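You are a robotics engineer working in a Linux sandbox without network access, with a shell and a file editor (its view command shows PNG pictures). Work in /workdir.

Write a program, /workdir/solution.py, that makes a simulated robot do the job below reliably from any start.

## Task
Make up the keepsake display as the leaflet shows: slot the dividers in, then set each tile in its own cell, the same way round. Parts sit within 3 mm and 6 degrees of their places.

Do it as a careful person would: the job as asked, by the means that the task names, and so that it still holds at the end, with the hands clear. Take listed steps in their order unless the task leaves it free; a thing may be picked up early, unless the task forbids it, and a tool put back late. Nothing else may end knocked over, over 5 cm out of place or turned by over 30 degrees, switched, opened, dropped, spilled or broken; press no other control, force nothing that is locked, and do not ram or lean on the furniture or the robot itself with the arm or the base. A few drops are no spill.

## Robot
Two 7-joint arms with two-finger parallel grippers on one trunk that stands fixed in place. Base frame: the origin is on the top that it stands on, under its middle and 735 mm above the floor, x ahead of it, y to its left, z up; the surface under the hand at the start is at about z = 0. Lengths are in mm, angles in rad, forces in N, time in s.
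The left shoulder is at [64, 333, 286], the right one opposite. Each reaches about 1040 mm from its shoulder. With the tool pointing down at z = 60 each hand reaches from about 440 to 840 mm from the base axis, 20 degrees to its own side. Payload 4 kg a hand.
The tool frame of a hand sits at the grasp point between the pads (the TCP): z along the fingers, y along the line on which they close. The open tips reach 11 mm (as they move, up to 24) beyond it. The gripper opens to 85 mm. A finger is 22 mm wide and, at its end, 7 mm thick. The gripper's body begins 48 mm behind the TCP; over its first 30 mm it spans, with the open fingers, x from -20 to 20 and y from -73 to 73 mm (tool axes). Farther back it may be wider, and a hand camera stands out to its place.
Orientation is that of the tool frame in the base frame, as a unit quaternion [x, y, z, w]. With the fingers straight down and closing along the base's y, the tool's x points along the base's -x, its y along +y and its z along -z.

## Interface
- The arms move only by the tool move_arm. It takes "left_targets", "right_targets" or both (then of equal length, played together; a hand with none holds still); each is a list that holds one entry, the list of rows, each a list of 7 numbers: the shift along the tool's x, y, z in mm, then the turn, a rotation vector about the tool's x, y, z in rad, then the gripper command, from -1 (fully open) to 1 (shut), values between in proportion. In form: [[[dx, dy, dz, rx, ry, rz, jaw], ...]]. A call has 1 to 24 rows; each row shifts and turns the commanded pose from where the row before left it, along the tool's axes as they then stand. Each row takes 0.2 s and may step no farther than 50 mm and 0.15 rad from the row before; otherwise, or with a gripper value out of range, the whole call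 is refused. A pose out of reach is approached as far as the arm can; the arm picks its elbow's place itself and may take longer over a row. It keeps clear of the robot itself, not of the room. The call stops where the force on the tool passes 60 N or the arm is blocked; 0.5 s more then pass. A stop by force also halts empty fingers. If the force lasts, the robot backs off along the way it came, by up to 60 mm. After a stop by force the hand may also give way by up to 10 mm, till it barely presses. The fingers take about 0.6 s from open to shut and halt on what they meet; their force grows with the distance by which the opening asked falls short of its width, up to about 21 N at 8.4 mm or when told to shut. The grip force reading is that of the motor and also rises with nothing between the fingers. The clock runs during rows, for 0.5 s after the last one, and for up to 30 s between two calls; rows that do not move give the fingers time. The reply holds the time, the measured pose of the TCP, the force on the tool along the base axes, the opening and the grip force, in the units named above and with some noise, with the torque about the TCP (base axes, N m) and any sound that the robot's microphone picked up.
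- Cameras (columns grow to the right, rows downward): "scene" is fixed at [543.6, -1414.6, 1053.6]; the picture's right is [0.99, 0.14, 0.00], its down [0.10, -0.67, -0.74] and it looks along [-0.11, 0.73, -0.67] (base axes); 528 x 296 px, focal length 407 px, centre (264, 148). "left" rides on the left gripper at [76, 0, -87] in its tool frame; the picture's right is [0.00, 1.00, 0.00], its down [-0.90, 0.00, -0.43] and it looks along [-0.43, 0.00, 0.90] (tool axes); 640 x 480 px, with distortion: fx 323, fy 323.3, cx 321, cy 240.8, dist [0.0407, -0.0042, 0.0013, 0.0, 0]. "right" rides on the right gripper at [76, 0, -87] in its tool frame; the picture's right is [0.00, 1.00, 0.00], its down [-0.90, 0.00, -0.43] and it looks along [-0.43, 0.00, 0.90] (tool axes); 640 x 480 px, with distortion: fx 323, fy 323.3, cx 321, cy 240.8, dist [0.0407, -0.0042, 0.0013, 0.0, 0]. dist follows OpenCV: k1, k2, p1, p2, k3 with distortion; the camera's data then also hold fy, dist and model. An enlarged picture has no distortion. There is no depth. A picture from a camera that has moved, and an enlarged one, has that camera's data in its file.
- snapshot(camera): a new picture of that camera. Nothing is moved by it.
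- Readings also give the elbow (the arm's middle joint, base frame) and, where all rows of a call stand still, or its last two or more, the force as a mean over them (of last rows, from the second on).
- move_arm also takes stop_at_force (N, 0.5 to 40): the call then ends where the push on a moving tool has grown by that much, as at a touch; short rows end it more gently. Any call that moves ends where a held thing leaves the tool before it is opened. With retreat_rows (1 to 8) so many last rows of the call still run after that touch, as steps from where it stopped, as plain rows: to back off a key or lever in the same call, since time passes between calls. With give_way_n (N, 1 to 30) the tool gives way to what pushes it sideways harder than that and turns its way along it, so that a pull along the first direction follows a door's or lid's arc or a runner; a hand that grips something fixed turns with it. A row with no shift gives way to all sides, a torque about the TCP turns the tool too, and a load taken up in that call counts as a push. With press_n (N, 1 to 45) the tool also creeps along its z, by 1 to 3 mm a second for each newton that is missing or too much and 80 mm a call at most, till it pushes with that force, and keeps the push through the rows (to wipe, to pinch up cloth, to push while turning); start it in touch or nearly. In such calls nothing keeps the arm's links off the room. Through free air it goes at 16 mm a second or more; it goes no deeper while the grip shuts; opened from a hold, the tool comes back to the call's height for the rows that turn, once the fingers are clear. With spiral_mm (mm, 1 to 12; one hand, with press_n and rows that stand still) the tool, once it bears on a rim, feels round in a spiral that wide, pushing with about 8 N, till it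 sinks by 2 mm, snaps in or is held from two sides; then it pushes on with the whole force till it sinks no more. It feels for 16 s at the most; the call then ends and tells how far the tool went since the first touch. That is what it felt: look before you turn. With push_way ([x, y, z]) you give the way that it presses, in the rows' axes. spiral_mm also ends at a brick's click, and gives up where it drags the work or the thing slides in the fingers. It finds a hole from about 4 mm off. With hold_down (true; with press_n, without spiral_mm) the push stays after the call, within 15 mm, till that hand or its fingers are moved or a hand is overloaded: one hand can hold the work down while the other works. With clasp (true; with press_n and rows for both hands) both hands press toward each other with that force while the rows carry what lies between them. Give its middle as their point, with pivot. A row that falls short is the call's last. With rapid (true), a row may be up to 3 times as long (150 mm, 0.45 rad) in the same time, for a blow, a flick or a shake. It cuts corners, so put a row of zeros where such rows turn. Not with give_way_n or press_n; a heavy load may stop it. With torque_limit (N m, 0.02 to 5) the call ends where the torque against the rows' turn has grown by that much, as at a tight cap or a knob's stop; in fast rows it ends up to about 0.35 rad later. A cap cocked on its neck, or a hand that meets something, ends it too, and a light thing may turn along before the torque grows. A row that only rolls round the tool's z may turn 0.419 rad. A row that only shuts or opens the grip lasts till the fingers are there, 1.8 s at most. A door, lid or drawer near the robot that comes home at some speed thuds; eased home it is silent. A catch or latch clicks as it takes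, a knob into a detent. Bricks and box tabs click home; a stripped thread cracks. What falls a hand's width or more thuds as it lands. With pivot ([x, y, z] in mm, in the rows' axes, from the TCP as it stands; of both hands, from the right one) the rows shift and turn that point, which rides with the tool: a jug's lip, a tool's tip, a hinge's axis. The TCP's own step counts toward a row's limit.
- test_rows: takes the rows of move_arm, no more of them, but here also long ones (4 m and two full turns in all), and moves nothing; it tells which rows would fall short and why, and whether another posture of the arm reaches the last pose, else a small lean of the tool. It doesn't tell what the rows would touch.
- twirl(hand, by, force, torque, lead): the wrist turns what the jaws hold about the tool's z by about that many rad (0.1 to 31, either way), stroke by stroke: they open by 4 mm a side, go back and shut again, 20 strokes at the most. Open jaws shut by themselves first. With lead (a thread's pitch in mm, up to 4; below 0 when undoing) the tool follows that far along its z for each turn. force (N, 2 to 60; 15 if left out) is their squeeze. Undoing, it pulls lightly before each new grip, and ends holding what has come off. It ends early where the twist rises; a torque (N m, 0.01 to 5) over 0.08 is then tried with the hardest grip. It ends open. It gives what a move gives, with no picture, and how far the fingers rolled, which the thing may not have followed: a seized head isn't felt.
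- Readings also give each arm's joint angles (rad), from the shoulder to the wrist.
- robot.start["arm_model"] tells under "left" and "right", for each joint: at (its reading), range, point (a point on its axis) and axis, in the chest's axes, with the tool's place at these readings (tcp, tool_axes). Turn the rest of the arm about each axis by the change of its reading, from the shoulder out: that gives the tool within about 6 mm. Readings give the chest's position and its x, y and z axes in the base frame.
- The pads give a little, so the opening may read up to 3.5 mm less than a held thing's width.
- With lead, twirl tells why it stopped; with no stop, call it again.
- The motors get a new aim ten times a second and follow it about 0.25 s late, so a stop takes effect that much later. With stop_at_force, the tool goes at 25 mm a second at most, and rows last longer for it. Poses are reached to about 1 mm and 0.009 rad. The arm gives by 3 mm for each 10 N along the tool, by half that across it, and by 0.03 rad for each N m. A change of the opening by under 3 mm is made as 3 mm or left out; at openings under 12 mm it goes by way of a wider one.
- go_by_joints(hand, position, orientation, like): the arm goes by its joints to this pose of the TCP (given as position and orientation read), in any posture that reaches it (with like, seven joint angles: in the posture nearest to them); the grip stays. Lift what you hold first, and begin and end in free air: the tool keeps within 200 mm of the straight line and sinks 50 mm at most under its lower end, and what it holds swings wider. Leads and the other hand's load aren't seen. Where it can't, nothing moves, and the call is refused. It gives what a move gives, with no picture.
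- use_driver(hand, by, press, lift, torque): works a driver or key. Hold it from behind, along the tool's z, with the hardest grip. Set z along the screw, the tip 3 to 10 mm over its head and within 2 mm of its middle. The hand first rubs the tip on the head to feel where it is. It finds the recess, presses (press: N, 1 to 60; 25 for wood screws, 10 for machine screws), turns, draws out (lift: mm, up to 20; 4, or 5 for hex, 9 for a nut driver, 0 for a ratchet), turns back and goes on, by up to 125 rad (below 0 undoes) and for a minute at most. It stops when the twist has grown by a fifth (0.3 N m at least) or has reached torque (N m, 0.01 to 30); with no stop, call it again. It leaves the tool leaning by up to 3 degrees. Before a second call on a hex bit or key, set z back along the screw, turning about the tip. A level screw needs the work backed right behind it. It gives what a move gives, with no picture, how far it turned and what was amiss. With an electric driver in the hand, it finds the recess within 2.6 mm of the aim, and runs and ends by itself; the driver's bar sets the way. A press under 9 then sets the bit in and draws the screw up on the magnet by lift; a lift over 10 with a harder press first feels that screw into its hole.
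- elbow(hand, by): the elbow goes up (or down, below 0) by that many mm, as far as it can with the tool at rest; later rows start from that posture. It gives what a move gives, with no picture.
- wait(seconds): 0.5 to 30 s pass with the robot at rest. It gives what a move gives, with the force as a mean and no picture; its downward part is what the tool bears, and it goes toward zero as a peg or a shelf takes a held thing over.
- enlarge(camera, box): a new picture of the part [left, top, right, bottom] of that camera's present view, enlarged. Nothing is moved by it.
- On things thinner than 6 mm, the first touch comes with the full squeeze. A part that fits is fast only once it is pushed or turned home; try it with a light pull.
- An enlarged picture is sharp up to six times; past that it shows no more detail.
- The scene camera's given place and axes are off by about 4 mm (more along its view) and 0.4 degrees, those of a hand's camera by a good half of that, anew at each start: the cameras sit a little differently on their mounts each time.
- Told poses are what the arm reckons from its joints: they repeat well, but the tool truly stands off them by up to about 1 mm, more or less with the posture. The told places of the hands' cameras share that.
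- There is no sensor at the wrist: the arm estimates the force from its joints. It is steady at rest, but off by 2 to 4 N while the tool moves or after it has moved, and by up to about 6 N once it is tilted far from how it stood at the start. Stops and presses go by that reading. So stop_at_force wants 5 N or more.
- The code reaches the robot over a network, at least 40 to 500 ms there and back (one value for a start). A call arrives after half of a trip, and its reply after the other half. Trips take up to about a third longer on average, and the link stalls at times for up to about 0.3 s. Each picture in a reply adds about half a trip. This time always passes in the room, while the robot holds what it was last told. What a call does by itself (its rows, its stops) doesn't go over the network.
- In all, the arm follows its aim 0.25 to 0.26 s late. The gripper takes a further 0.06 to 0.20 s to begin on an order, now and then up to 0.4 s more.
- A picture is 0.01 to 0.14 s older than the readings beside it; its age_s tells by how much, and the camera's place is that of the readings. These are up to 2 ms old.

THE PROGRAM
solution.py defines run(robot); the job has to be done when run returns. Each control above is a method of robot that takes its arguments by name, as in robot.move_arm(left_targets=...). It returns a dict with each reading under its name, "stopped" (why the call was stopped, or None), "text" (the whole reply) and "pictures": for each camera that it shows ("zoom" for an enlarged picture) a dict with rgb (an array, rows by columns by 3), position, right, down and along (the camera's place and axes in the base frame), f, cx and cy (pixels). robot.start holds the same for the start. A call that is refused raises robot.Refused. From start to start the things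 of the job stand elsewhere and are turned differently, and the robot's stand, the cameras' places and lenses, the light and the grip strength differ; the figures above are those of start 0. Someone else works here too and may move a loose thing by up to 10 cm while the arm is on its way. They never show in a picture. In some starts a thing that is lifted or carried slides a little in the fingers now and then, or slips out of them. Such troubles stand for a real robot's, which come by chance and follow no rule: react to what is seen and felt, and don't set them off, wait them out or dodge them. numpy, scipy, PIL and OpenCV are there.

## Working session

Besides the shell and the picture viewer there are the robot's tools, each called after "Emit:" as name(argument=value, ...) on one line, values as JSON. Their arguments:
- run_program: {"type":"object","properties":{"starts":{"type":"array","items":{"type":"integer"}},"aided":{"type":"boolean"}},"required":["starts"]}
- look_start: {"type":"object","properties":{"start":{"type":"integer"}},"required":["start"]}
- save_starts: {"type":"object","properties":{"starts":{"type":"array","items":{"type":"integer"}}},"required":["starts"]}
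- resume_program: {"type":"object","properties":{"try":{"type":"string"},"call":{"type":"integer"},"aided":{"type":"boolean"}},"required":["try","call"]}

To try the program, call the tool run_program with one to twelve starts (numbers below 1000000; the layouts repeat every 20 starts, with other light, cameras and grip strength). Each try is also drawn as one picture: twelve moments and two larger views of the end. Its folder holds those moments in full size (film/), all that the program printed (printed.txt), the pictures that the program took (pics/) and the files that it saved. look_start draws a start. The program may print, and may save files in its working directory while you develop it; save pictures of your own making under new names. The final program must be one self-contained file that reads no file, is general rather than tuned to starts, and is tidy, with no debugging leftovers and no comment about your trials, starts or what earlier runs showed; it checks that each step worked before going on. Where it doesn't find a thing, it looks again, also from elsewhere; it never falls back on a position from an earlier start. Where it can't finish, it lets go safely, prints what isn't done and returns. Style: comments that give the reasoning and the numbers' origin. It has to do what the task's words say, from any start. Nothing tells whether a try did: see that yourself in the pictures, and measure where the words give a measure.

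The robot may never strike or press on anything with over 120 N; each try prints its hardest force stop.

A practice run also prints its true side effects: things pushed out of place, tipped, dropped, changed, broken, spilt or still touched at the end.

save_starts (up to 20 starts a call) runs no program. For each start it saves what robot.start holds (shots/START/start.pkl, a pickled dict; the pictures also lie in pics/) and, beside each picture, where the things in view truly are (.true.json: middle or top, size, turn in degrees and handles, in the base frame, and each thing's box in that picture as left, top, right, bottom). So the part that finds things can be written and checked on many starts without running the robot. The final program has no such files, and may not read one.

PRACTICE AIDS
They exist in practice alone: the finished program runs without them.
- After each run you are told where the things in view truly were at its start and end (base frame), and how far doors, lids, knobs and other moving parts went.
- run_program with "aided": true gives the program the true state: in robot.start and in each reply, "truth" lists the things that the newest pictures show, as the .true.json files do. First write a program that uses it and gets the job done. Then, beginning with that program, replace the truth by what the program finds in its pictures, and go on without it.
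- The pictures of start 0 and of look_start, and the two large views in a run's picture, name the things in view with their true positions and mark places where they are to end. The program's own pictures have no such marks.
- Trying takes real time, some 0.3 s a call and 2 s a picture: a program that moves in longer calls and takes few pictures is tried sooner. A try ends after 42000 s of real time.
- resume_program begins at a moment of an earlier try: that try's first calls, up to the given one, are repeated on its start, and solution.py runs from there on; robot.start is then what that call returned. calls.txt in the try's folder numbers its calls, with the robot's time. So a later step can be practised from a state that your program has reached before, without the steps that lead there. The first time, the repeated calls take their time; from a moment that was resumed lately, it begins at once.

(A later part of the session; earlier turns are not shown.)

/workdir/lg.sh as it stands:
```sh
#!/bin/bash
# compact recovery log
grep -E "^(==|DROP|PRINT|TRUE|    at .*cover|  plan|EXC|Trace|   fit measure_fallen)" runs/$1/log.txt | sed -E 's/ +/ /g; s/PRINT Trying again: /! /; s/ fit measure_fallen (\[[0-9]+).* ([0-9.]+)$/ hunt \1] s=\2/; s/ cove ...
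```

Emit:
run_program(starts=[0,4,8,13], aided=true)

```text
start 0: the program ran to its end; ended at 2749 s after 1436 calls; force stops 0; side effects: none; picture: runs/018_start0/film.png
truly, at the start (base frame, mm): long divider middle [110.0, -187.0, 21.0], turned -45.0 degrees; long divider middle [159.0, -138.0, 21.0], turned -45.0 degrees; short divider middle [209.0, -88.0, 21.0], turned -45.0 degrees; short divider middle [258.0, -39.0, 21.0], turned -45.0 degrees; cotton reel tile middle [361.0, -486.0, 28.0], turned 106.0 degrees; wooden house tile middle [663.0, -426.0, 26.0], turned 29.0 degrees; thimble tile middle [694.0, -494.0, 27.0], turned -40.0 degrees; wooden star tile middle [573.0, -361.0, 26.0], turned -45.0 degrees; holiday photo tile middle [436.0, -597.0, 24.0], turned -16.0 degrees; wooden heart tile middle [563.0, -700.0, 26.0], turned -135.0 degrees; paper rose tile middle [694.0, -616.0, 21.0], turned 55.0 degrees; toy block tile middle [802.0, -493.0, 24.0], turned -48.0 degrees; party cork tile middle [513.0, -488.0, 29.0], turned -6.0 degrees; keepsake display leaflet middle [575.0, -111.0, 133.0], turned -45.0 degrees; keepsake frame middle [385.0, -301.0, 24.0], turned -45.0 degrees; project board middle [385.0, -301.0, 10.0], turned -45.0 degrees
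truly, at the end (base frame, mm): long divider middle [364.0, -321.0, 33.0], turned -45.0 degrees; long divider middle [406.0, -279.0, 26.0], turned -45.0 degrees; short divider middle [260.0, -183.0, 27.0], turned 176.0 degrees; short divider middle [412.0, -327.0, 43.0], turned -135.0 degrees; cotton reel tile middle [376.0, -214.0, 33.0], turned -45.0 degrees; wooden house tile middle [423.0, -261.0, 31.0], turned -45.0 degrees; thimble tile middle [472.0, -308.0, 32.0], turned -45.0 degrees; wooden star tile middle [338.0, -253.0, 31.0], turned -44.0 degrees; holiday photo tile middle [385.0, -300.0, 31.0], turned -45.0 degrees; wooden heart tile middle [433.0, -348.0, 31.0], turned -45.0 degrees; paper rose tile middle [298.0, -292.0, 31.0], turned -45.0 degrees; toy block tile middle [345.0, -339.0, 31.0], turned 135.0 degrees; party cork tile middle [393.0, -387.0, 34.0], turned 135.0 degrees
The display is made up.

start 4: the program ran to its end; ended at 935 s after 389 calls; force stops 0; side effects: none; picture: runs/018_start4/film.png
truly, at the start (base frame, mm): long divider middle [110.0, -187.0, 21.0], turned -45.0 degrees; long divider middle [159.0, -138.0, 21.0], turned -45.0 degrees; short divider middle [209.0, -88.0, 21.0], turned -45.0 degrees; short divider middle [258.0, -39.0, 21.0], turned -45.0 degrees; cotton reel tile middle [425.0, -593.0, 25.0], turned 165.0 degrees; wooden house tile middle [657.0, -443.0, 26.0], turned -150.0 degrees; thimble tile middle [648.0, -564.0, 27.0], turned -45.0 degrees; wooden star tile middle [489.0, -405.0, 26.0], turned 43.0 degrees; holiday photo tile middle [434.0, -482.0, 26.0], turned -60.0 degrees; wooden heart tile middle [550.0, -720.0, 23.0], turned -7.0 degrees; paper rose tile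 middle [754.0, -501.0, 26.0], turned -167.0 degrees; toy block tile middle [566.0, -485.0, 26.0], turned -74.0 degrees; party cork tile middle [547.0, -275.0, 29.0], turned 148.0 degrees; keepsake display leaflet middle [572.0, -95.0, 133.0], turned -45.0 degrees; keepsake frame middle [385.0, -301.0, 24.0], turned -45.0 degrees; project board middle [385.0, -301.0, 10.0], turned -45.0 degrees
truly, at the end (base frame, mm): long divider middle [117.0, -193.0, 28.0], turned -45.0 degrees; long divider middle [407.0, -280.0, 26.0], turned -45.0 degrees; short divider middle [209.0, -88.0, 21.0], turned -45.0 degrees; short divider middle [258.0, -39.0, 21.0], turned -45.0 degrees; cotton reel tile middle [425.0, -593.0, 25.0], turned 164.0 degrees; wooden house tile middle [657.0, -443.0, 26.0], turned -150.0 degrees; thimble tile middle [648.0, -564.0, 27.0], turned -45.0 degrees; wooden star tile middle [489.0, -405.0, 26.0], turned 43.0 degrees; holiday photo tile middle [434.0, -482.0, 26.0], turned -60.0 degrees; wooden heart tile middle [550.0, -720.0, 23.0], turned -7.0 degrees; paper rose tile middle [754.0, -501.0, 26.0], turned -167.0 degrees; toy block tile middle [566.0, -485.0, 26.0], turned -74.0 degrees; party cork tile middle [547.0, -275.0, 29.0], turned 148.0 degrees
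Giving up: without all dividers the tiles have no cells.
Not done: long divider, short divider, short divider, cotton reel, house, thimble, star, photo, heart, rose, toy block,

start 8: the program ran to its end; ended at 1519 s after 420 calls; force stops 0; side effects: none; picture: runs/018_start8/film.png
truly, at the start (base frame, mm): long divider middle [110.0, -187.0, 21.0], turned -45.0 degrees; long divider middle [159.0, -138.0, 21.0], turned -45.0 degrees; short divider middle [209.0, -88.0, 21.0], turned -45.0 degrees; short divider middle [258.0, -39.0, 21.0], turned -45.0 degrees; cotton reel tile middle [491.0, -522.0, 28.0], turned 70.0 degrees; wooden house tile middle [747.0, -542.0, 25.0], turned -25.0 degrees; thimble tile middle [706.0, -418.0, 27.0], turned -40.0 degrees; wooden star tile middle [573.0, -361.0, 26.0], turned -45.0 degrees; holiday photo tile middle [494.0, -646.0, 25.0], turned 161.0 degrees; wooden heart tile middle [596.0, -702.0, 24.0], turned -166.0 degrees; paper rose tile middle [785.0, -458.0, 23.0], turned -103.0 degrees; toy block tile middle [610.0, -472.0, 26.0], turned -144.0 degrees; party cork tile middle [509.0, -424.0, 29.0], turned -45.0 degrees; keepsake display leaflet middle [575.0, -111.0, 133.0], turned -45.0 degrees; keepsake frame middle [385.0, -301.0, 24.0], turned -45.0 degrees; project board middle [385.0, -301.0, 10.0], turned -45.0 degrees
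truly, at the end (base frame, mm): long divider middle [205.0, -259.0, 14.0], turned -51.0 degrees; long divider middle [406.0, -279.0, 26.0], turned -45.0 degrees; short divider middle [209.0, -88.0, 21.0], turned -45.0 degrees; short divider middle [258.0, -39.0, 21.0], turned -45.0 degrees; cotton reel tile middle [491.0, -522.0, 28.0], turned 71.0 degrees; wooden house tile middle [747.0, -542.0, 25.0], turned -25.0 degrees; thimble tile middle [706.0, -418.0, 27.0], turned -40.0 degrees; wooden star tile middle [573.0, -361.0, 26.0], turned -45.0 degrees; holiday photo tile middle [494.0, -646.0, 25.0], turned 161.0 degrees; wooden heart tile middle [596.0, -702.0, 24.0], turned -166.0 degrees; paper rose tile middle [785.0, -458.0, 23.0], turned -103.0 degrees; toy block tile middle [610.0, -472.0, 26.0], turned -144.0 degrees; party cork tile middle [509.0, -424.0, 29.0], turned -45.0 degrees
Giving up: without all dividers the tiles have no cells.
Not done: long divider, short divider, short divider, cotton reel, house, thimble, star, photo, heart, rose, toy block,

start 13: the program ran to its end; ended at 1446 s after 854 calls; force stops 0; side effects: none; picture: runs/018_start13/film.png
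truly, at the start (base frame, mm): long divider middle [110.0, -187.0, 21.0], turned -45.0 degrees; long divider middle [159.0, -138.0, 21.0], turned -45.0 degrees; short divider middle [209.0, -88.0, 21.0], turned -45.0 degrees; short divider middle [258.0, -39.0, 21.0], turned -45.0 degrees; cotton reel tile middle [357.0, -569.0, 19.0], turned 163.0 degrees; wooden house tile middle [586.0, -491.0, 26.0], turned 21.0 degrees; thimble tile middle [634.0, -601.0, 27.0], turned 158.0 degrees; wooden star tile middle [460.0, -467.0, 26.0], turned 136.0 degrees; holiday photo tile middle [484.0, -566.0, 26.0], turned -45.0 degrees; wooden heart tile middle [561.0, -663.0, 26.0], turned -31.0 degrees; paper rose tile middle [684.0, -508.0, 26.0], turned 92.0 degrees; toy block tile middle [701.0, -371.0, 24.0], turned 93.0 degrees; party cork tile middle [542.0, -356.0, 29.0], turned 55.0 degrees; keepsake display leaflet middle [575.0, -111.0, 133.0], turned -45.0 degrees; keepsake frame middle [385.0, -301.0, 24.0], turned -45.0 degrees; project board middle [385.0, -301.0, 10.0], turned -45.0 degrees
truly, at the end (base frame, mm): long divider middle [407.0, -279.0, 26.0], turned -45.0 degrees; long divider middle [364.0, -322.0, 26.0], turned -45.0 degrees; short divider middle [358.0, -273.0, 26.0], turned 45.0 degrees; short divider middle [413.0, -328.0, 26.0], turned 45.0 degrees; cotton reel tile middle [377.0, -214.0, 33.0], turned -45.0 degrees; wooden house tile middle [424.0, -262.0, 31.0], turned -45.0 degrees; thimble tile middle [472.0, -308.0, 32.0], turned 135.0 degrees; wooden star tile middle [337.0, -253.0, 31.0], turned -45.0 degrees; holiday photo tile middle [386.0, -300.0, 31.0], turned -45.0 degrees; wooden heart tile middle [434.0, -347.0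, 31.0], turned -45.0 degrees; paper rose tile middle [299.0, -292.0, 31.0], turned -45.0 degrees; toy block tile middle [347.0, -339.0, 31.0], turned 135.0 degrees; party cork tile middle [395.0, -386.0, 34.0], turned -45.0 degrees
The display is made up.
```

```bash
cd /workdir; ./lg.sh 018_start0 | cut -c1-1500 | head -8; ./lg.sh 018_start4 | cut -c1-2500;  ./lg.sh 018_start8 | cut -c1-2800
```

```text
== long divider real 91 | plan left (False, 4.0, 0.06, 'tool tilt 5') |! dropped | hunt [18] s=0.70 | at [ 400.13 -290.79 28.49] tilt 90 |TRUE long divider [409.0, -283.0, 28.0] -46.0 90 | plan right (True, 24.0, 0.4, 'tool tilt 0')
== long divider real 254 | plan left (False, 4.0, 0.06, 'tool tilt 5') |! dropped | hunt [40] s=0.67 | at [ 355.78 -331.31 40.49] tilt 90 |TRUE long divider [364.0, -323.0, 40.0] -43.0 90 | plan right (True, 24.0, 0.4, 'tool tilt 0')
== short divider real 391 | plan left (False, 4.0, 0.0, 'tool tilt 0') |! dropped | hunt [56] s=0.81 | at [263.15 -91.8 10.83] tilt 121 |TRUE short divider [268.0, -83.0, 17.0] -31.0 121 | plan right (True, 22.6, 0.6, 'tool tilt 0') |! the short divider is not between the fingers. |! the short divider is not where it was seen. | hunt [64] s=0.86 | at [264.4 -88.78 10.84] tilt 122 |TRUE short divider [270.0, -81.0, 17.0] -34.0 123 | plan right (True, 22.4, 0.4, 'tool tilt 0') |! the short divider is not between the fingers. |! the short divider is not where it was seen. | hunt [72] s=0.89 | at [265.59 -87.43 11.04] tilt 125 |TRUE short divider [271.0, -80.0, 18.0] -36.0 125 | plan right (True, 22.0, 0.6, 'tool tilt 0') |! the short divider is not between the fingers. |! the short divider is not where it was seen. | hunt [80] s=0.86 | at [266.45 -86.05 10.94] tilt 127 |TRUE short divider [272.0, -79.0, 18.0] -36.0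 128 | plan right (True, 21.5, 0.4, 'tool tilt 0') |! the short divider is not between the fingers. |! the short divider is not where it was seen. | hunt [88] s=0.65 | at [272.71 -85.23 33.66] tilt 0 |TRUE short divider [269.0, -83.0, 21.0] -40.0 180 | plan right (False, 4.0, 0.06, 'tool tilt 5') |! the short divider does not seem to sit right.
== short divider real 803 | plan right (False, 4.0, 0.06, 'tool tilt 5') |! dropped | hunt [105] s=0.91 | at [ 194.4 -104.16 10.38] tilt 130 |TRUE short divider [201.0, -98.0, 18.0] -45.0 131 |TRUE short divider [359.0, -273.0, 38.0] 45.0 180 | plan right (True, 20.8, 0.4, 'tool tilt 0') |! the short divider is not between the fingers. | plan right (False, 4.0, 0.25, 'tool tilt 10') |! the short divider does not seem to sit right. | plan right (False, 4.0, 0.0, 'tool tilt 2') |! the short divider does not seem to sit right. | plan right (False, 4.0, 0.0, 'tool tilt 3') |! the short divider does not seem to sit right. |! the short divider is not where it was seen. | hunt [149] s=0.63 | at [ 413.88 -328.05 49.74] tilt 0 |TRUE short divider [414.0, -328.0, 38.0] 45.0 180 |TRUE short divider [358.0, -273.0, 38.0] 45.0 180 | plan right (True, 4.0, 0.6, 'tool tilt 0') |! there is no place to hand the short divider over. | hunt [155] s=0.85 | at [ 358.41 -273.12 49.73] tilt 5 |TRUE short divider [260.0, -183.0, 27.0] 176.0 173 |TRUE short divider [358.0, -273.0, 38.0] 45.0 180 | plan right (True, 6.0, 0.6, 'tool tilt 0') |! there is no place to hand the short divider over. | hunt [161] s=0.09 | at [ 380.47 -302.05 26.92] tilt 43 |TRUE short divider [260.0, -183.0, 27.0] 176.0 173 |TRUE short divider [472.0, -216.0, 21.0] 137.0 180 |! the short divider does not show round there. | plan right (False, 4.0, 0.0, 'tool tilt 0') |! the short divider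 does not seem to sit right. | plan righ
== cotton reel real 1369 | plan right (False, 24.0, 0.0, 'tool tilt 0') |! dropped | hunt [196] s=0.85 | at [ 393.55 -382.07 51.83] tilt 24 |TRUE cotton reel tile [396.0, -385.0, 60.0] -168.0 24 | plan right (False, 24.0, 0.0, 'tool tilt 24')
== house real 1468 | plan right (False, 22.0, 0.0, 'tool tilt 0') |! dropped | hunt [212] s=0.67 | at [ 423.4 -260.23 24.44] tilt 0 |TRUE wooden house tile [424.0, -261.0, 31.0] -45.0 0
== thimble real 1518 | plan right (False, 19.0, 0.0, 'tool tilt 0') |! dropped | hunt [219] s=0.71 | at [ 609.88 -403.79 28.98] tilt 127 |TRUE thimble tile [614.0, -408.0, 24.0] 133.0 128 | plan right (True, 44.0, 3.05, 'tool tilt 27') |! the thimble has to be stood up first. | hunt [225] s=0.76 | at [ 517.15 -393.91 18.76] tilt 1 |TRUE thimble tile [517.0, -394.0, 27.0] -135.0 0 | plan right (False, 19.0, 0.0, 'tool tilt 1')

== long divider real 95 | plan left (False, 4.0, 0.06, 'tool tilt 5') |! dropped | hunt [19] s=0.38 | at [ 408.7 -436.14 38.34] tilt 18 |TRUE long divider [117.0, -193.0, 28.0] -45.0 8 |! the long divider does not show round there. |! the long divider is not where it was seen. | hunt [26] s=0.51 | at [ 398.96 -433.91 36.96] tilt 2 |TRUE long divider [117.0, -193.0, 28.0] -45.0 8 | plan right None |! the long divider is out of reach. |! the long divider is not where it was seen. | hunt [33] s=0.21 | at [ 520.37 -107.58 18.49] tilt 113 |TRUE long divider [117.0, -193.0, 28.0] -45.0 8 |! the long divider does not show round there. |! the long divider is not where it was seen. | hunt [42] s=0.54 | at [ 560.14 -214.05 9.45] tilt 89 |TRUE long divider [117.0, -193.0, 28.0] -45.0 8 | plan right None |! the long divider is out of reach. |! the long divider is not where it was seen. | hunt [49] s=0.39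 | at [ 409.02 -436.24 38.75] tilt 22 |TRUE long divider [117.0, -193.0, 28.0] -45.0 8 |! the long divider does not show round there. | plan left (False, 4.0, 0.06, 'tool tilt 5')
== long divider real 599 |! the long divider is not where it was seen. |! the long divider is not where it was seen. | hunt [72] s=0.52 | at [ 510.81 -176.21 55.29] tilt 23 |TRUE long divider [117.0, -193.0, 28.0] -45.0 8 | plan right (False, 4.0, 2.68, 'tool tilt 11') |! the long divider has moved. |! the long divider is not where it was seen. | hunt [84] s=0.38 | at [ 420.52 -406.83 39.8 ] tilt 1 |TRUE long divider [117.0, -193.0, 28.0] -45.0 8 |! the long divider does not show round there. |! the long divider is not where it was seen. | hunt [95] s=0.67 | at [ 462.58 -365.03 37.39] tilt 2 |TRUE long divider [117.0, -193.0, 28.0] -45.0 8 | plan right (False, 4.0, 0.06, 'tool tilt 5') |! the long divider is not between the fingers. |! the long divider is not where it was seen. | hunt [103] s=0.21 | at [ 627.48 -235.74 29.86] tilt 90 |TRUE long divider [117.0, -193.0, 28.0] -45.0 8 |! the long divider does not show round there. |! the long divider is not where it was seen. | hunt [110] s=0.47 | at [ 574.94 -230.07 13.82] tilt 77 |TRUE long divider [117.0, -193.0, 28.0] -45.0 8 |! the long divider does not show round there. |! the long divider is not where it was seen. |PRINT Giving up: without all dividers the tiles have no cells. |PRINT Not done: long divider, short divider, short divider, cotton reel, house, thimble, star, photo, heart, rose, toy block, cork.

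== long divider real 99 | plan left (False, 4.0, 0.06, 'tool tilt 5') |! dropped | hunt [18] s=0.74 | at [ 411.41 -287.14 29.08] tilt 90 |TRUE long divider [420.0, -280.0, 29.0] -48.0 90 | plan right (True, 24.0, 0.4, 'tool tilt 0')
== long divider real 266 | plan left (False, 4.0, 0.06, 'tool tilt 5') |! dropped | hunt [34] s=0.75 | at [ 196.52 -266.18 10.75] tilt 104 |TRUE long divider [205.0, -259.0, 14.0] -51.0 104 | plan left (True, 24.3, 0.6, 'tool tilt 0') |! the fingers met something on the way to the long divider. |! the long divider was not found. | hunt [50] s=0.78 | at [ 196.47 -266.52 10.61] tilt 104 |TRUE long divider [205.0, -259.0, 14.0] -51.0 104 | plan left (True, 24.3, 0.6, 'tool tilt 0') |! the fingers met something on the way to the long divider. |! the long divider was not found. | hunt [66] s=0.80 | at [ 196.63 -266.18 10.86] tilt 104 |TRUE long divider [205.0, -259.0, 14.0] -51.0 104 | plan left (True, 24.3, 0.6, 'tool tilt 0') |! the fingers met something on the way to the long divider. |! the long divider was not found. | hunt [82] s=0.79 | at [ 196.42 -266.22 10.82] tilt 104 |TRUE long divider [205.0, -259.0, 14.0] -51.0 104 | plan left (True, 24.3, 0.6, 'tool tilt 0') |! the fingers met something on the way to the long divider. |! the long divider was not found. | hunt [98] s=0.83 | at [ 196.55 -266.27 11.09] tilt 104 |TRUE long divider [205.0, -259.0, 14.0] -51.0 104 | plan left (True, 24.3, 0.6, 'tool tilt 0') |! the fingers met something on the way to the long divider. |! the long divider was not found. | hunt [114] s=0.71 | at [ 196.5 -266.21 10.85] tilt 104 |TRUE long divider [205.0, -259.0, 14.0] -51.0 104 | plan left (True, 24.3, 0.6, 'tool tilt 0') |! the fingers met something on the way to the long divider. |PRINT Giving up: without all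 dividers the tiles have no cells. |PRINT Not done: long divider, short divider, short divider, cotton reel, house, thimble, star, photo, heart, rose, toy block, cork.
```

```bash
cd /workdir && ls && wc -l src/*.py && cat build.sh
```

```text
__pycache__
base.py
build.sh
dev.py
exp
exp1.py
fits.pkl
lg.sh
m1.py
m2.py
m3.py
m4.py
m5.py
m6.py
m7.py
m8.py
m9.py
mounts.pkl
pics
runs
s1.py
s10.py
s11.py
s12.py
s13.py
s14.py
s15.py
s16.py
s17.py
s18.py
s19.py
s2.py
s20.py
s21.py
s22.py
s23.py
s24.py
s25.py
s26.py
s27.py
s28.py
s29.py
s3.py
s30.py
s31.py
s32.py
s33.py
s4.py
s5.py
s6.py
s7.py
s8.py
s9.py
shots
solution.py
src
src_010
src_ctx3a
src_ctx4a
src_ctx5a
start0
sv.py
tile.py
v
    89 src/a_head.py
    70 src/b_kin.py
   199 src/c_arm.py
   294 src/d_vis.py
   273 src/e_kit.py
   235 src/f_find.py
   106 src/g_plan.py
   645 src/h_job.py
    86 src/z_debug.py
  1997 total
#!/bin/bash
# build.sh [dev]: concatenates the sources into solution.py
cd /workdir
if [ "$1" = dev ]; then cat src/*.py > solution.py; else cat src/[a-y]_*.py > solution.py; fi
python3 -m py_compile solution.py && wc -l solution.py
```

```bash
cd /workdir && cat src/a_head.py src/b_kin.py src/c_arm.py
```

```text
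"""Make up the keepsake display."""
import contextlib
import itertools
import operator

import cv2
import numpy as np
from scipy.ndimage import gaussian_filter
from scipy.spatial.transform import Rotation
from scipy.stats import qmc

X_AXIS, Y_AXIS, UP = np.eye(3)
first_item = operator.itemgetter(0)     # options are tuples that begin with their cost or merit


# ---------------------------------------------------------------- poses (4 x 4 matrices, mm and rad)

def pose(place=(0, 0, 0), turn=(0, 0, 0)):
    """A pose from a place and a rotation vector or matrix."""
    T = np.eye(4)
    turn = np.asarray(turn, float)
    T[:3, :3] = turn if turn.ndim == 2 else cv2.Rodrigues(turn)[0]
    T[:3, 3] = place
    return T


def inv(T):
    return pose(-T[:3, :3].T @ T[:3, 3], T[:3, :3].T)


def apply(T, points):
    return np.asarray(points, float) @ T[:3, :3].T + T[:3, 3]


def rotvec(T):
    return Rotation.from_matrix(T[:3, :3]).as_rotvec()


def yaw_of(T):
    return np.arctan2(T[1, 0] - T[0, 1], T[0, 0] + T[1, 1])


def tilt_of(T):
    return np.arccos(np.clip(abs(T[2, 2]), 0, 1))


def flat(x, y, z, yaw):
    return pose((x, y, z), (0, 0, yaw))


def shifted(T, shift):
    return pose(shift) @ T


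def backed(tool, distance):
    """A tool pose drawn back along its fingers."""
    return tool @ pose((0, 0, -distance))


def at_height(T, z):
    return shifted(T, (0, 0, z - T[2, 3]))


def wrap(angle):
    return (angle + np.pi) % (2 * np.pi) - np.pi


def unit(v):
    v = np.asarray(v, float)
    return v / np.linalg.norm(v, axis=-1, keepdims=True)


def turn_between(a, b):
    """The rotation vector of the shortest turn from one unit vector to another."""
    return np.cross(a, b) / np.sinc(np.arccos(np.clip(a @ b, -1, 1)) / np.pi)


def gap(A, B):
    """Distance and angle between two poses."""
    return np.linalg.norm(A[:3, 3] - B[:3, 3]), np.linalg.norm(rotvec(inv(A) @ B))


FINGERS_DOWN = pose(turn=np.diag([-1.0, 1.0, -1.0]))


def downward(x, y, z, yaw, lean=0.0):
    """Tool pose with the fingers down; the camera then looks towards the heading `yaw`."""
    return flat(x, y, z, yaw) @ FINGERS_DOWN @ pose(turn=(0, lean, 0))


# ---------------------------------------------------------------- the arm's kinematics

class Chain:
    """The joint model that the robot gives. It is good to 6 mm, so it only serves to plan."""

    def __init__(self, start, side):
        model = start['arm_model'][side]
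        chest = pose(start['chest position'], np.array(start['chest axes'], float).T)
        self.at = np.array(model['at'])
        self.limits = np.array(model['range'])
        self.points = apply(chest, model['point'])
        self.axes = unit(np.array(model['axis']) @ chest[:3, :3].T)
        self.tool = chest @ pose(model['tcp'], Rotation.from_matrix(np.array(model['tool_axes']).T).as_matrix())
        self.shoulder = np.array([*self.points[0, :2], self.points[1, 2]])

    def forward(self, joints):
        """Tool pose and its Jacobian."""
        R, t = np.eye(3), np.zeros(3)
        axes, points = np.empty((7, 3)), np.empty((7, 3))
        for i, change in enumerate(joints - self.at):
            axes[i], points[i] = R @ self.axes[i], R @ self.points[i] + t
            R = R @ cv2.Rodrigues(self.axes[i] * change)[0]
            t = points[i] - R @ self.points[i]
        T = pose(t, R) @ self.tool
        return T, np.vstack([np.cross(axes, T[:3, 3] - points).T, axes.T])

    def elbow(self, joints):
        lift, heading = joints[1], joints[0] * np.sign(self.axes[0, 2])
        return self.shoulder + UPPER_ARM * np.array([np.sin(lift) * np.cos(heading), np.sin(lift) * np.sin(heading),
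                                                     np.cos(lift)])

    def solve(self, T):
        """Joint angles with the elbow up (third joint at 0), or None if the pose is out of reach."""
        wrist = T[:3, 3] - WRIST_TO_TCP * T[:3, 2] - self.shoulder
        reach = np.linalg.norm(wrist)
        if not 200 < reach < UPPER_ARM + FOREARM - 2:
            return None
        bend = np.arccos((reach ** 2 - UPPER_ARM ** 2 - FOREARM ** 2) / (2 * UPPER_ARM * FOREARM))
        lift = np.arccos(wrist[2] / reach) - np.arctan2(FOREARM * np.sin(bend), UPPER_ARM + FOREARM * np.cos(bend))
        q = np.array([np.arctan2(wrist[1], wrist[0]) * np.sign(self.axes[0, 2]), lift, 0, bend,
                      0, max(np.pi - lift - bend, 0.3), 0])
        S, J = self.forward(q)
        q[6] = wrap(yaw_of(T @ inv(S))) * np.sign(J[5, 6])
        free = [0, 1, 3, 4, 5, 6]
        for _ in range(20):
            S, J = self.forward(q)
            miss = np.r_[T[:3, 3] - S[:3, 3], cv2.Rodrigues(T[:3, :3] @ S[:3, :3].T)[0].ravel()]
            if np.abs(miss[:3]).max() < 1 and np.abs(miss[3:]).max() < 0.005:
                return wrap(q)
            step = np.linalg.lstsq(J[:, free], miss, rcond=None)[0]
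            q[free] += step * min(1, 0.5 / np.abs(step).max())
        return None

    def strain(self, T):
        """0 for an easy pose, growing as a joint nears a stop or a singular posture; inf out of reach."""
        q = self.solve(T)
        if q is None:
            return np.inf
        # For each danger: the room that is left, and the room from which on it is of no concern.
        room = np.array([(self.limits[3, 1] - q[3] - 0.02, 0.15), (q[3] - 0.25, 0.45),
                         (self.limits[6, 1] - abs(q[6]) - 0.15, 0.5), (q[5] - 0.15, 0.3),
                         (self.limits[5, 1] - q[5] - 0.1, 0.3), (1.3 - abs(q[4]), 0.8)])
        if room[:, 0].min() < 0:
            return np.inf
        return float((np.clip(1 - room[:, 0] / room[:, 1], 0, 1) ** 2).sum())


# Link lengths: the distances between the joints' points in robot.start["arm_model"].
UPPER_ARM, FOREARM, WRIST_TO_TCP = 420.8, 314.3, 309.5


# ---------------------------------------------------------------- moving a hand

OPEN = 85.0
RELEASE = 7.0       # the jaws let go by this much: clear of the part, and still clear of a cell's walls


class Trouble(Exception):
    """A step went wrong in a way that its caller has to mend."""


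class Lost(Trouble):
    """A part has to be looked for anew."""


class Hand:
    """One arm: keeps its commanded and measured pose and turns target poses into rows."""

    def __init__(self, robot, side):
        self.robot, self.side = robot, side
        self.chain = Chain(robot.start, side)
        self.jaw = -1.0
        self.read(robot.start)
        self.aim = self.now.copy()
        self.lens = robot.start['pictures'][side]
        self.camera = inv(self.now) @ told_camera(self.lens)    # as told, in the tool's frame
        self.mount = np.eye(4)                                  # its true seat, in its told frame
        self.balance = None                                     # its colour gains in its last picture
        self.frame = None                                       # the frame's pose as this hand measures it
        self.held = None                                        # the pose of the part it has taken, tool frame
        self.strength = 32.0                                    # the full squeeze (N), until one has been read

    def read(self, reply):
        get = lambda name: reply[f'{self.side}_{name}']
        self.now = pose(get('position'), Rotation.from_quat(get('orientation')).as_matrix())
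        self.joints = np.array(get('joint angles'), float)
        self.force = np.array(get('contact_force'), float)
        self.opening = float(get('opening'))
        self.grip_force = float(get('grip_force'))
        self.stopped = reply['stopped']
        self.text = reply['text']

    def spin_to(self, start, goal):
        """The turn about the vertical from start to goal, the way round that the last joint allows."""
        spin = wrap(yaw_of(goal @ inv(start)))
        a, b = self.chain.solve(start), self.chain.solve(goal)
        if a is None or b is None:
            return spin
        sense = np.sign(self.chain.forward(a)[1][5, 6])
        roll = a[6] if start is not self.aim else self.joints[6] + wrap(a[6] - self.joints[6])
        by_joint = sense * (b[6] - roll) + np.sign(self.chain.axes[0, 2]) * (b[0] - a[0])
        return by_joint + wrap(spin - by_joint)

    def path(self, goals, step):
        """Poses from the present aim through the goals, each within a row's limits of the one before.

        The tool goes round the shoulder, and its lean changes apart from its spin, so that
        the wrist stays in reach on the way if it is in reach at both ends.
        """
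        poses, start = [], self.aim
        for goal in goals:
            first, last = self.polar(start), self.polar(goal)
            change = last - first
            change[1], change[3] = wrap(change[1]), wrap(change[3])
            if abs(change[3]) > 0.1:
                change[3] += 2 * np.pi * round((self.spin_to(start, goal) - change[3]) / (2 * np.pi))
            length = np.linalg.norm([change[0], change[1] * max(first[0], last[0]), change[2]])
            turn = np.hypot(change[3], np.linalg.norm(change[4:]))
            count = int(np.ceil(max(length / step, turn / 0.14, 1e-6)))
            for part in np.arange(1, count + 1) / count:
                radius, bearing, z, yaw, *lean = first + part * change
                x, y = self.chain.shoulder[:2] + radius * np.array([np.cos(bearing), np.sin(bearing)])
                poses.append(pose((x, y, z), (*lean, 0)) @ downward(0, 0, 0, yaw))
            start = goal
        return poses

    def polar(self, T):
        """A pose as radius, bearing and height round the shoulder, spin, and lean about the base's x and y."""
        x, y = T[:2, 3] - self.chain.shoulder[:2]
        lean = turn_between(-UP, T[:3, 2])
        yaw = yaw_of(pose(turn=-lean) @ T @ FINGERS_DOWN)
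        return np.array([np.hypot(x, y), np.arctan2(y, x), T[2, 3], yaw, lean[0], lean[1]])

    def send(self, rows, **options):
        self.read(self.robot.move_arm(**{f'{self.side}_targets': [rows]}, **options))

    def move(self, *goals, step=45.0, opening=None, **options):
        """Go through the goals. True if the hand got there unhindered."""
        if opening is not None:
            self.jaw = float(np.clip(1 - opening / 42.5, -1, 1))
        poses = self.path(goals, step)
        for first in range(0, len(poses), 24):
            starts = [self.aim, *poses[first:first + 24]]
            changes = [inv(a) @ b for a, b in zip(starts, starts[1:])]
            rows = np.array([[*change[:3, 3], *rotvec(change), self.jaw] for change in changes])
            self.aim = starts[-1]
            self.send(rows.tolist(), **options)
            if self.stopped:
                # The commanded pose then lies on the rows' line, as far along as the tool got.
                line = [T @ pose(part * row[:3], part * row[3:6]) for T, row in zip(starts, rows)
                        for part in np.linspace(0, 1, 16)]
                self.aim = min(line, key=lambda T: np.dot(gap(T, self.now), (1, 100)))
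            far, turned = gap(self.aim, self.now)
            if far > 6 or turned > 0.05 or 'commanded pose is now the measured' in str(self.stopped):
                self.aim = self.now.copy()
                return False
            if self.stopped:
                return False
        return True

    def line_up(self, goal, points):
        """Bring these points of the tool over where the goal has them, more finely than one move does."""
        self.move(goal, step=8.0)
        for _ in range(3):
            if self.stopped or np.abs(apply(self.now, points) - apply(goal, points))[:, :2].max() < 0.65:
                break
            # Half of the miss is put down to a lasting error, which all later moves then make up for.
            self.aim = shifted(self.aim, 0.5 * (self.now - self.aim)[:3, 3] * (1, 1, 0))
            # The arm passes over changes of aim under a millimetre, so the hand bobs up and comes anew.
            self.move(shifted(goal, (0, 0, 3)), goal)
        return not self.stopped and gap(self.now, goal)[0] < 4

    def set_jaws(self, *openings):
        """Drive the jaws to these openings in turn."""
        commands = [float(np.clip(1 - opening / 42.5, -1, 1)) for opening in openings]
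        self.jaw = commands[-1]
        self.send([[0, 0, 0, 0, 0, 0, command] for command in commands + [self.jaw]])

    def grasp(self, width):
        """Close on something of about this width. True if it is there.

        The squeeze is about a tenth of the full one for each mm asked under the width. A keepsake may
        crack under the full squeeze, so the jaws step up to it and stop at 10 to 12 N. Thin things get
        the full squeeze anyway, which tells how strong it is.
        """
        if width < 6:
            self.set_jaws(0)
            self.strength = self.grip_force if self.holding() else self.strength
        else:
            last = width - np.clip(110 / max(self.strength, 1), 3.1, 4.0)
            self.set_jaws(last + 6.2, last + 3.1, last)
        return self.holding() and abs(self.opening - width) < 3

    def holding(self):
        return self.opening > 42.5 * (1 - self.jaw) + 1.2

    def solids(self):
        return [solid.placed(self.now, 1.2) for solid in finger_solids(self.opening)]

    def body(self, joints=None):
        """Balls that stand for the whole arm, as it is now or with these joint angles."""
        joints = self.joints if joints is None else joints
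        T = self.chain.forward(joints)[0]
        ends = [self.chain.shoulder, self.chain.elbow(joints), T[:3, 3] - WRIST_TO_TCP * T[:3, 2]]
        links = np.vstack([np.linspace(a, b, 7) for a, b in zip(ends, ends[1:])])
        return np.vstack([hand_balls(T, OPEN), np.c_[links, [60] * len(links)]])

    def picture(self, points=None, margin=15.0):
        """A view from this hand's camera: the whole of it, or enlarged round the given points."""
        if points is None:
            shot = self.robot.snapshot(camera=self.side)['pictures'][self.side]
        else:
            local = apply(inv(self.now @ self.camera @ self.mount), points)
            depth = np.maximum(local[:, 2:], 20)
            pixels = local[:, :2] / depth * self.lens['f'] + (self.lens['cx'], self.lens['cy'])
            size = np.array(self.lens['rgb'].shape[1::-1])
            pad = margin * self.lens['f'] / depth
            low, high = np.clip((pixels - pad).min(0), 0, size), np.clip((pixels + pad).max(0), 0, size)
            half = size / 2 * np.clip(((high - low) / size).max(), 1 / 5, 1)
            middle = np.clip((low + high) / 2, half, size - half)
            box = [int(round(v)) for v in (*(middle - half), *(middle + half))]
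            shot = self.robot.enlarge(camera=self.side, box=box)['pictures']['zoom']
        view = View(shot, self.mount, self.balance)
        self.balance = view.balance
        # The camera's axes are told more finely than the tool's quaternion, so they refine the reading.
        self.now = pose(self.now[:3, 3], (view.told @ inv(self.camera))[:3, :3])
        view.blockers = self.solids()
        return view

    def swing(self, T):
        """Go by the joints, which also brings the elbow back up. Only for high in free air."""
        joints = self.chain.solve(T)
        if joints is None:
            return False
        try:
            self.read(self.robot.go_by_joints(
                hand=self.side, position=T[:3, 3].tolist(), like=joints.tolist(),
                orientation=Rotation.from_matrix(T[:3, :3]).as_quat().tolist()))
        except self.robot.Refused:
            return False
        arrived = gap(T, self.now)[0] < 4 and not self.stopped
        self.aim = T.copy() if arrived else self.now.copy()
        return arrived


def told_camera(picture):
    axes = np.array([picture['right'], picture['down'], picture['along']], float).T
    return pose(picture['position'], Rotation.from_matrix(axes).as_matrix())
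```

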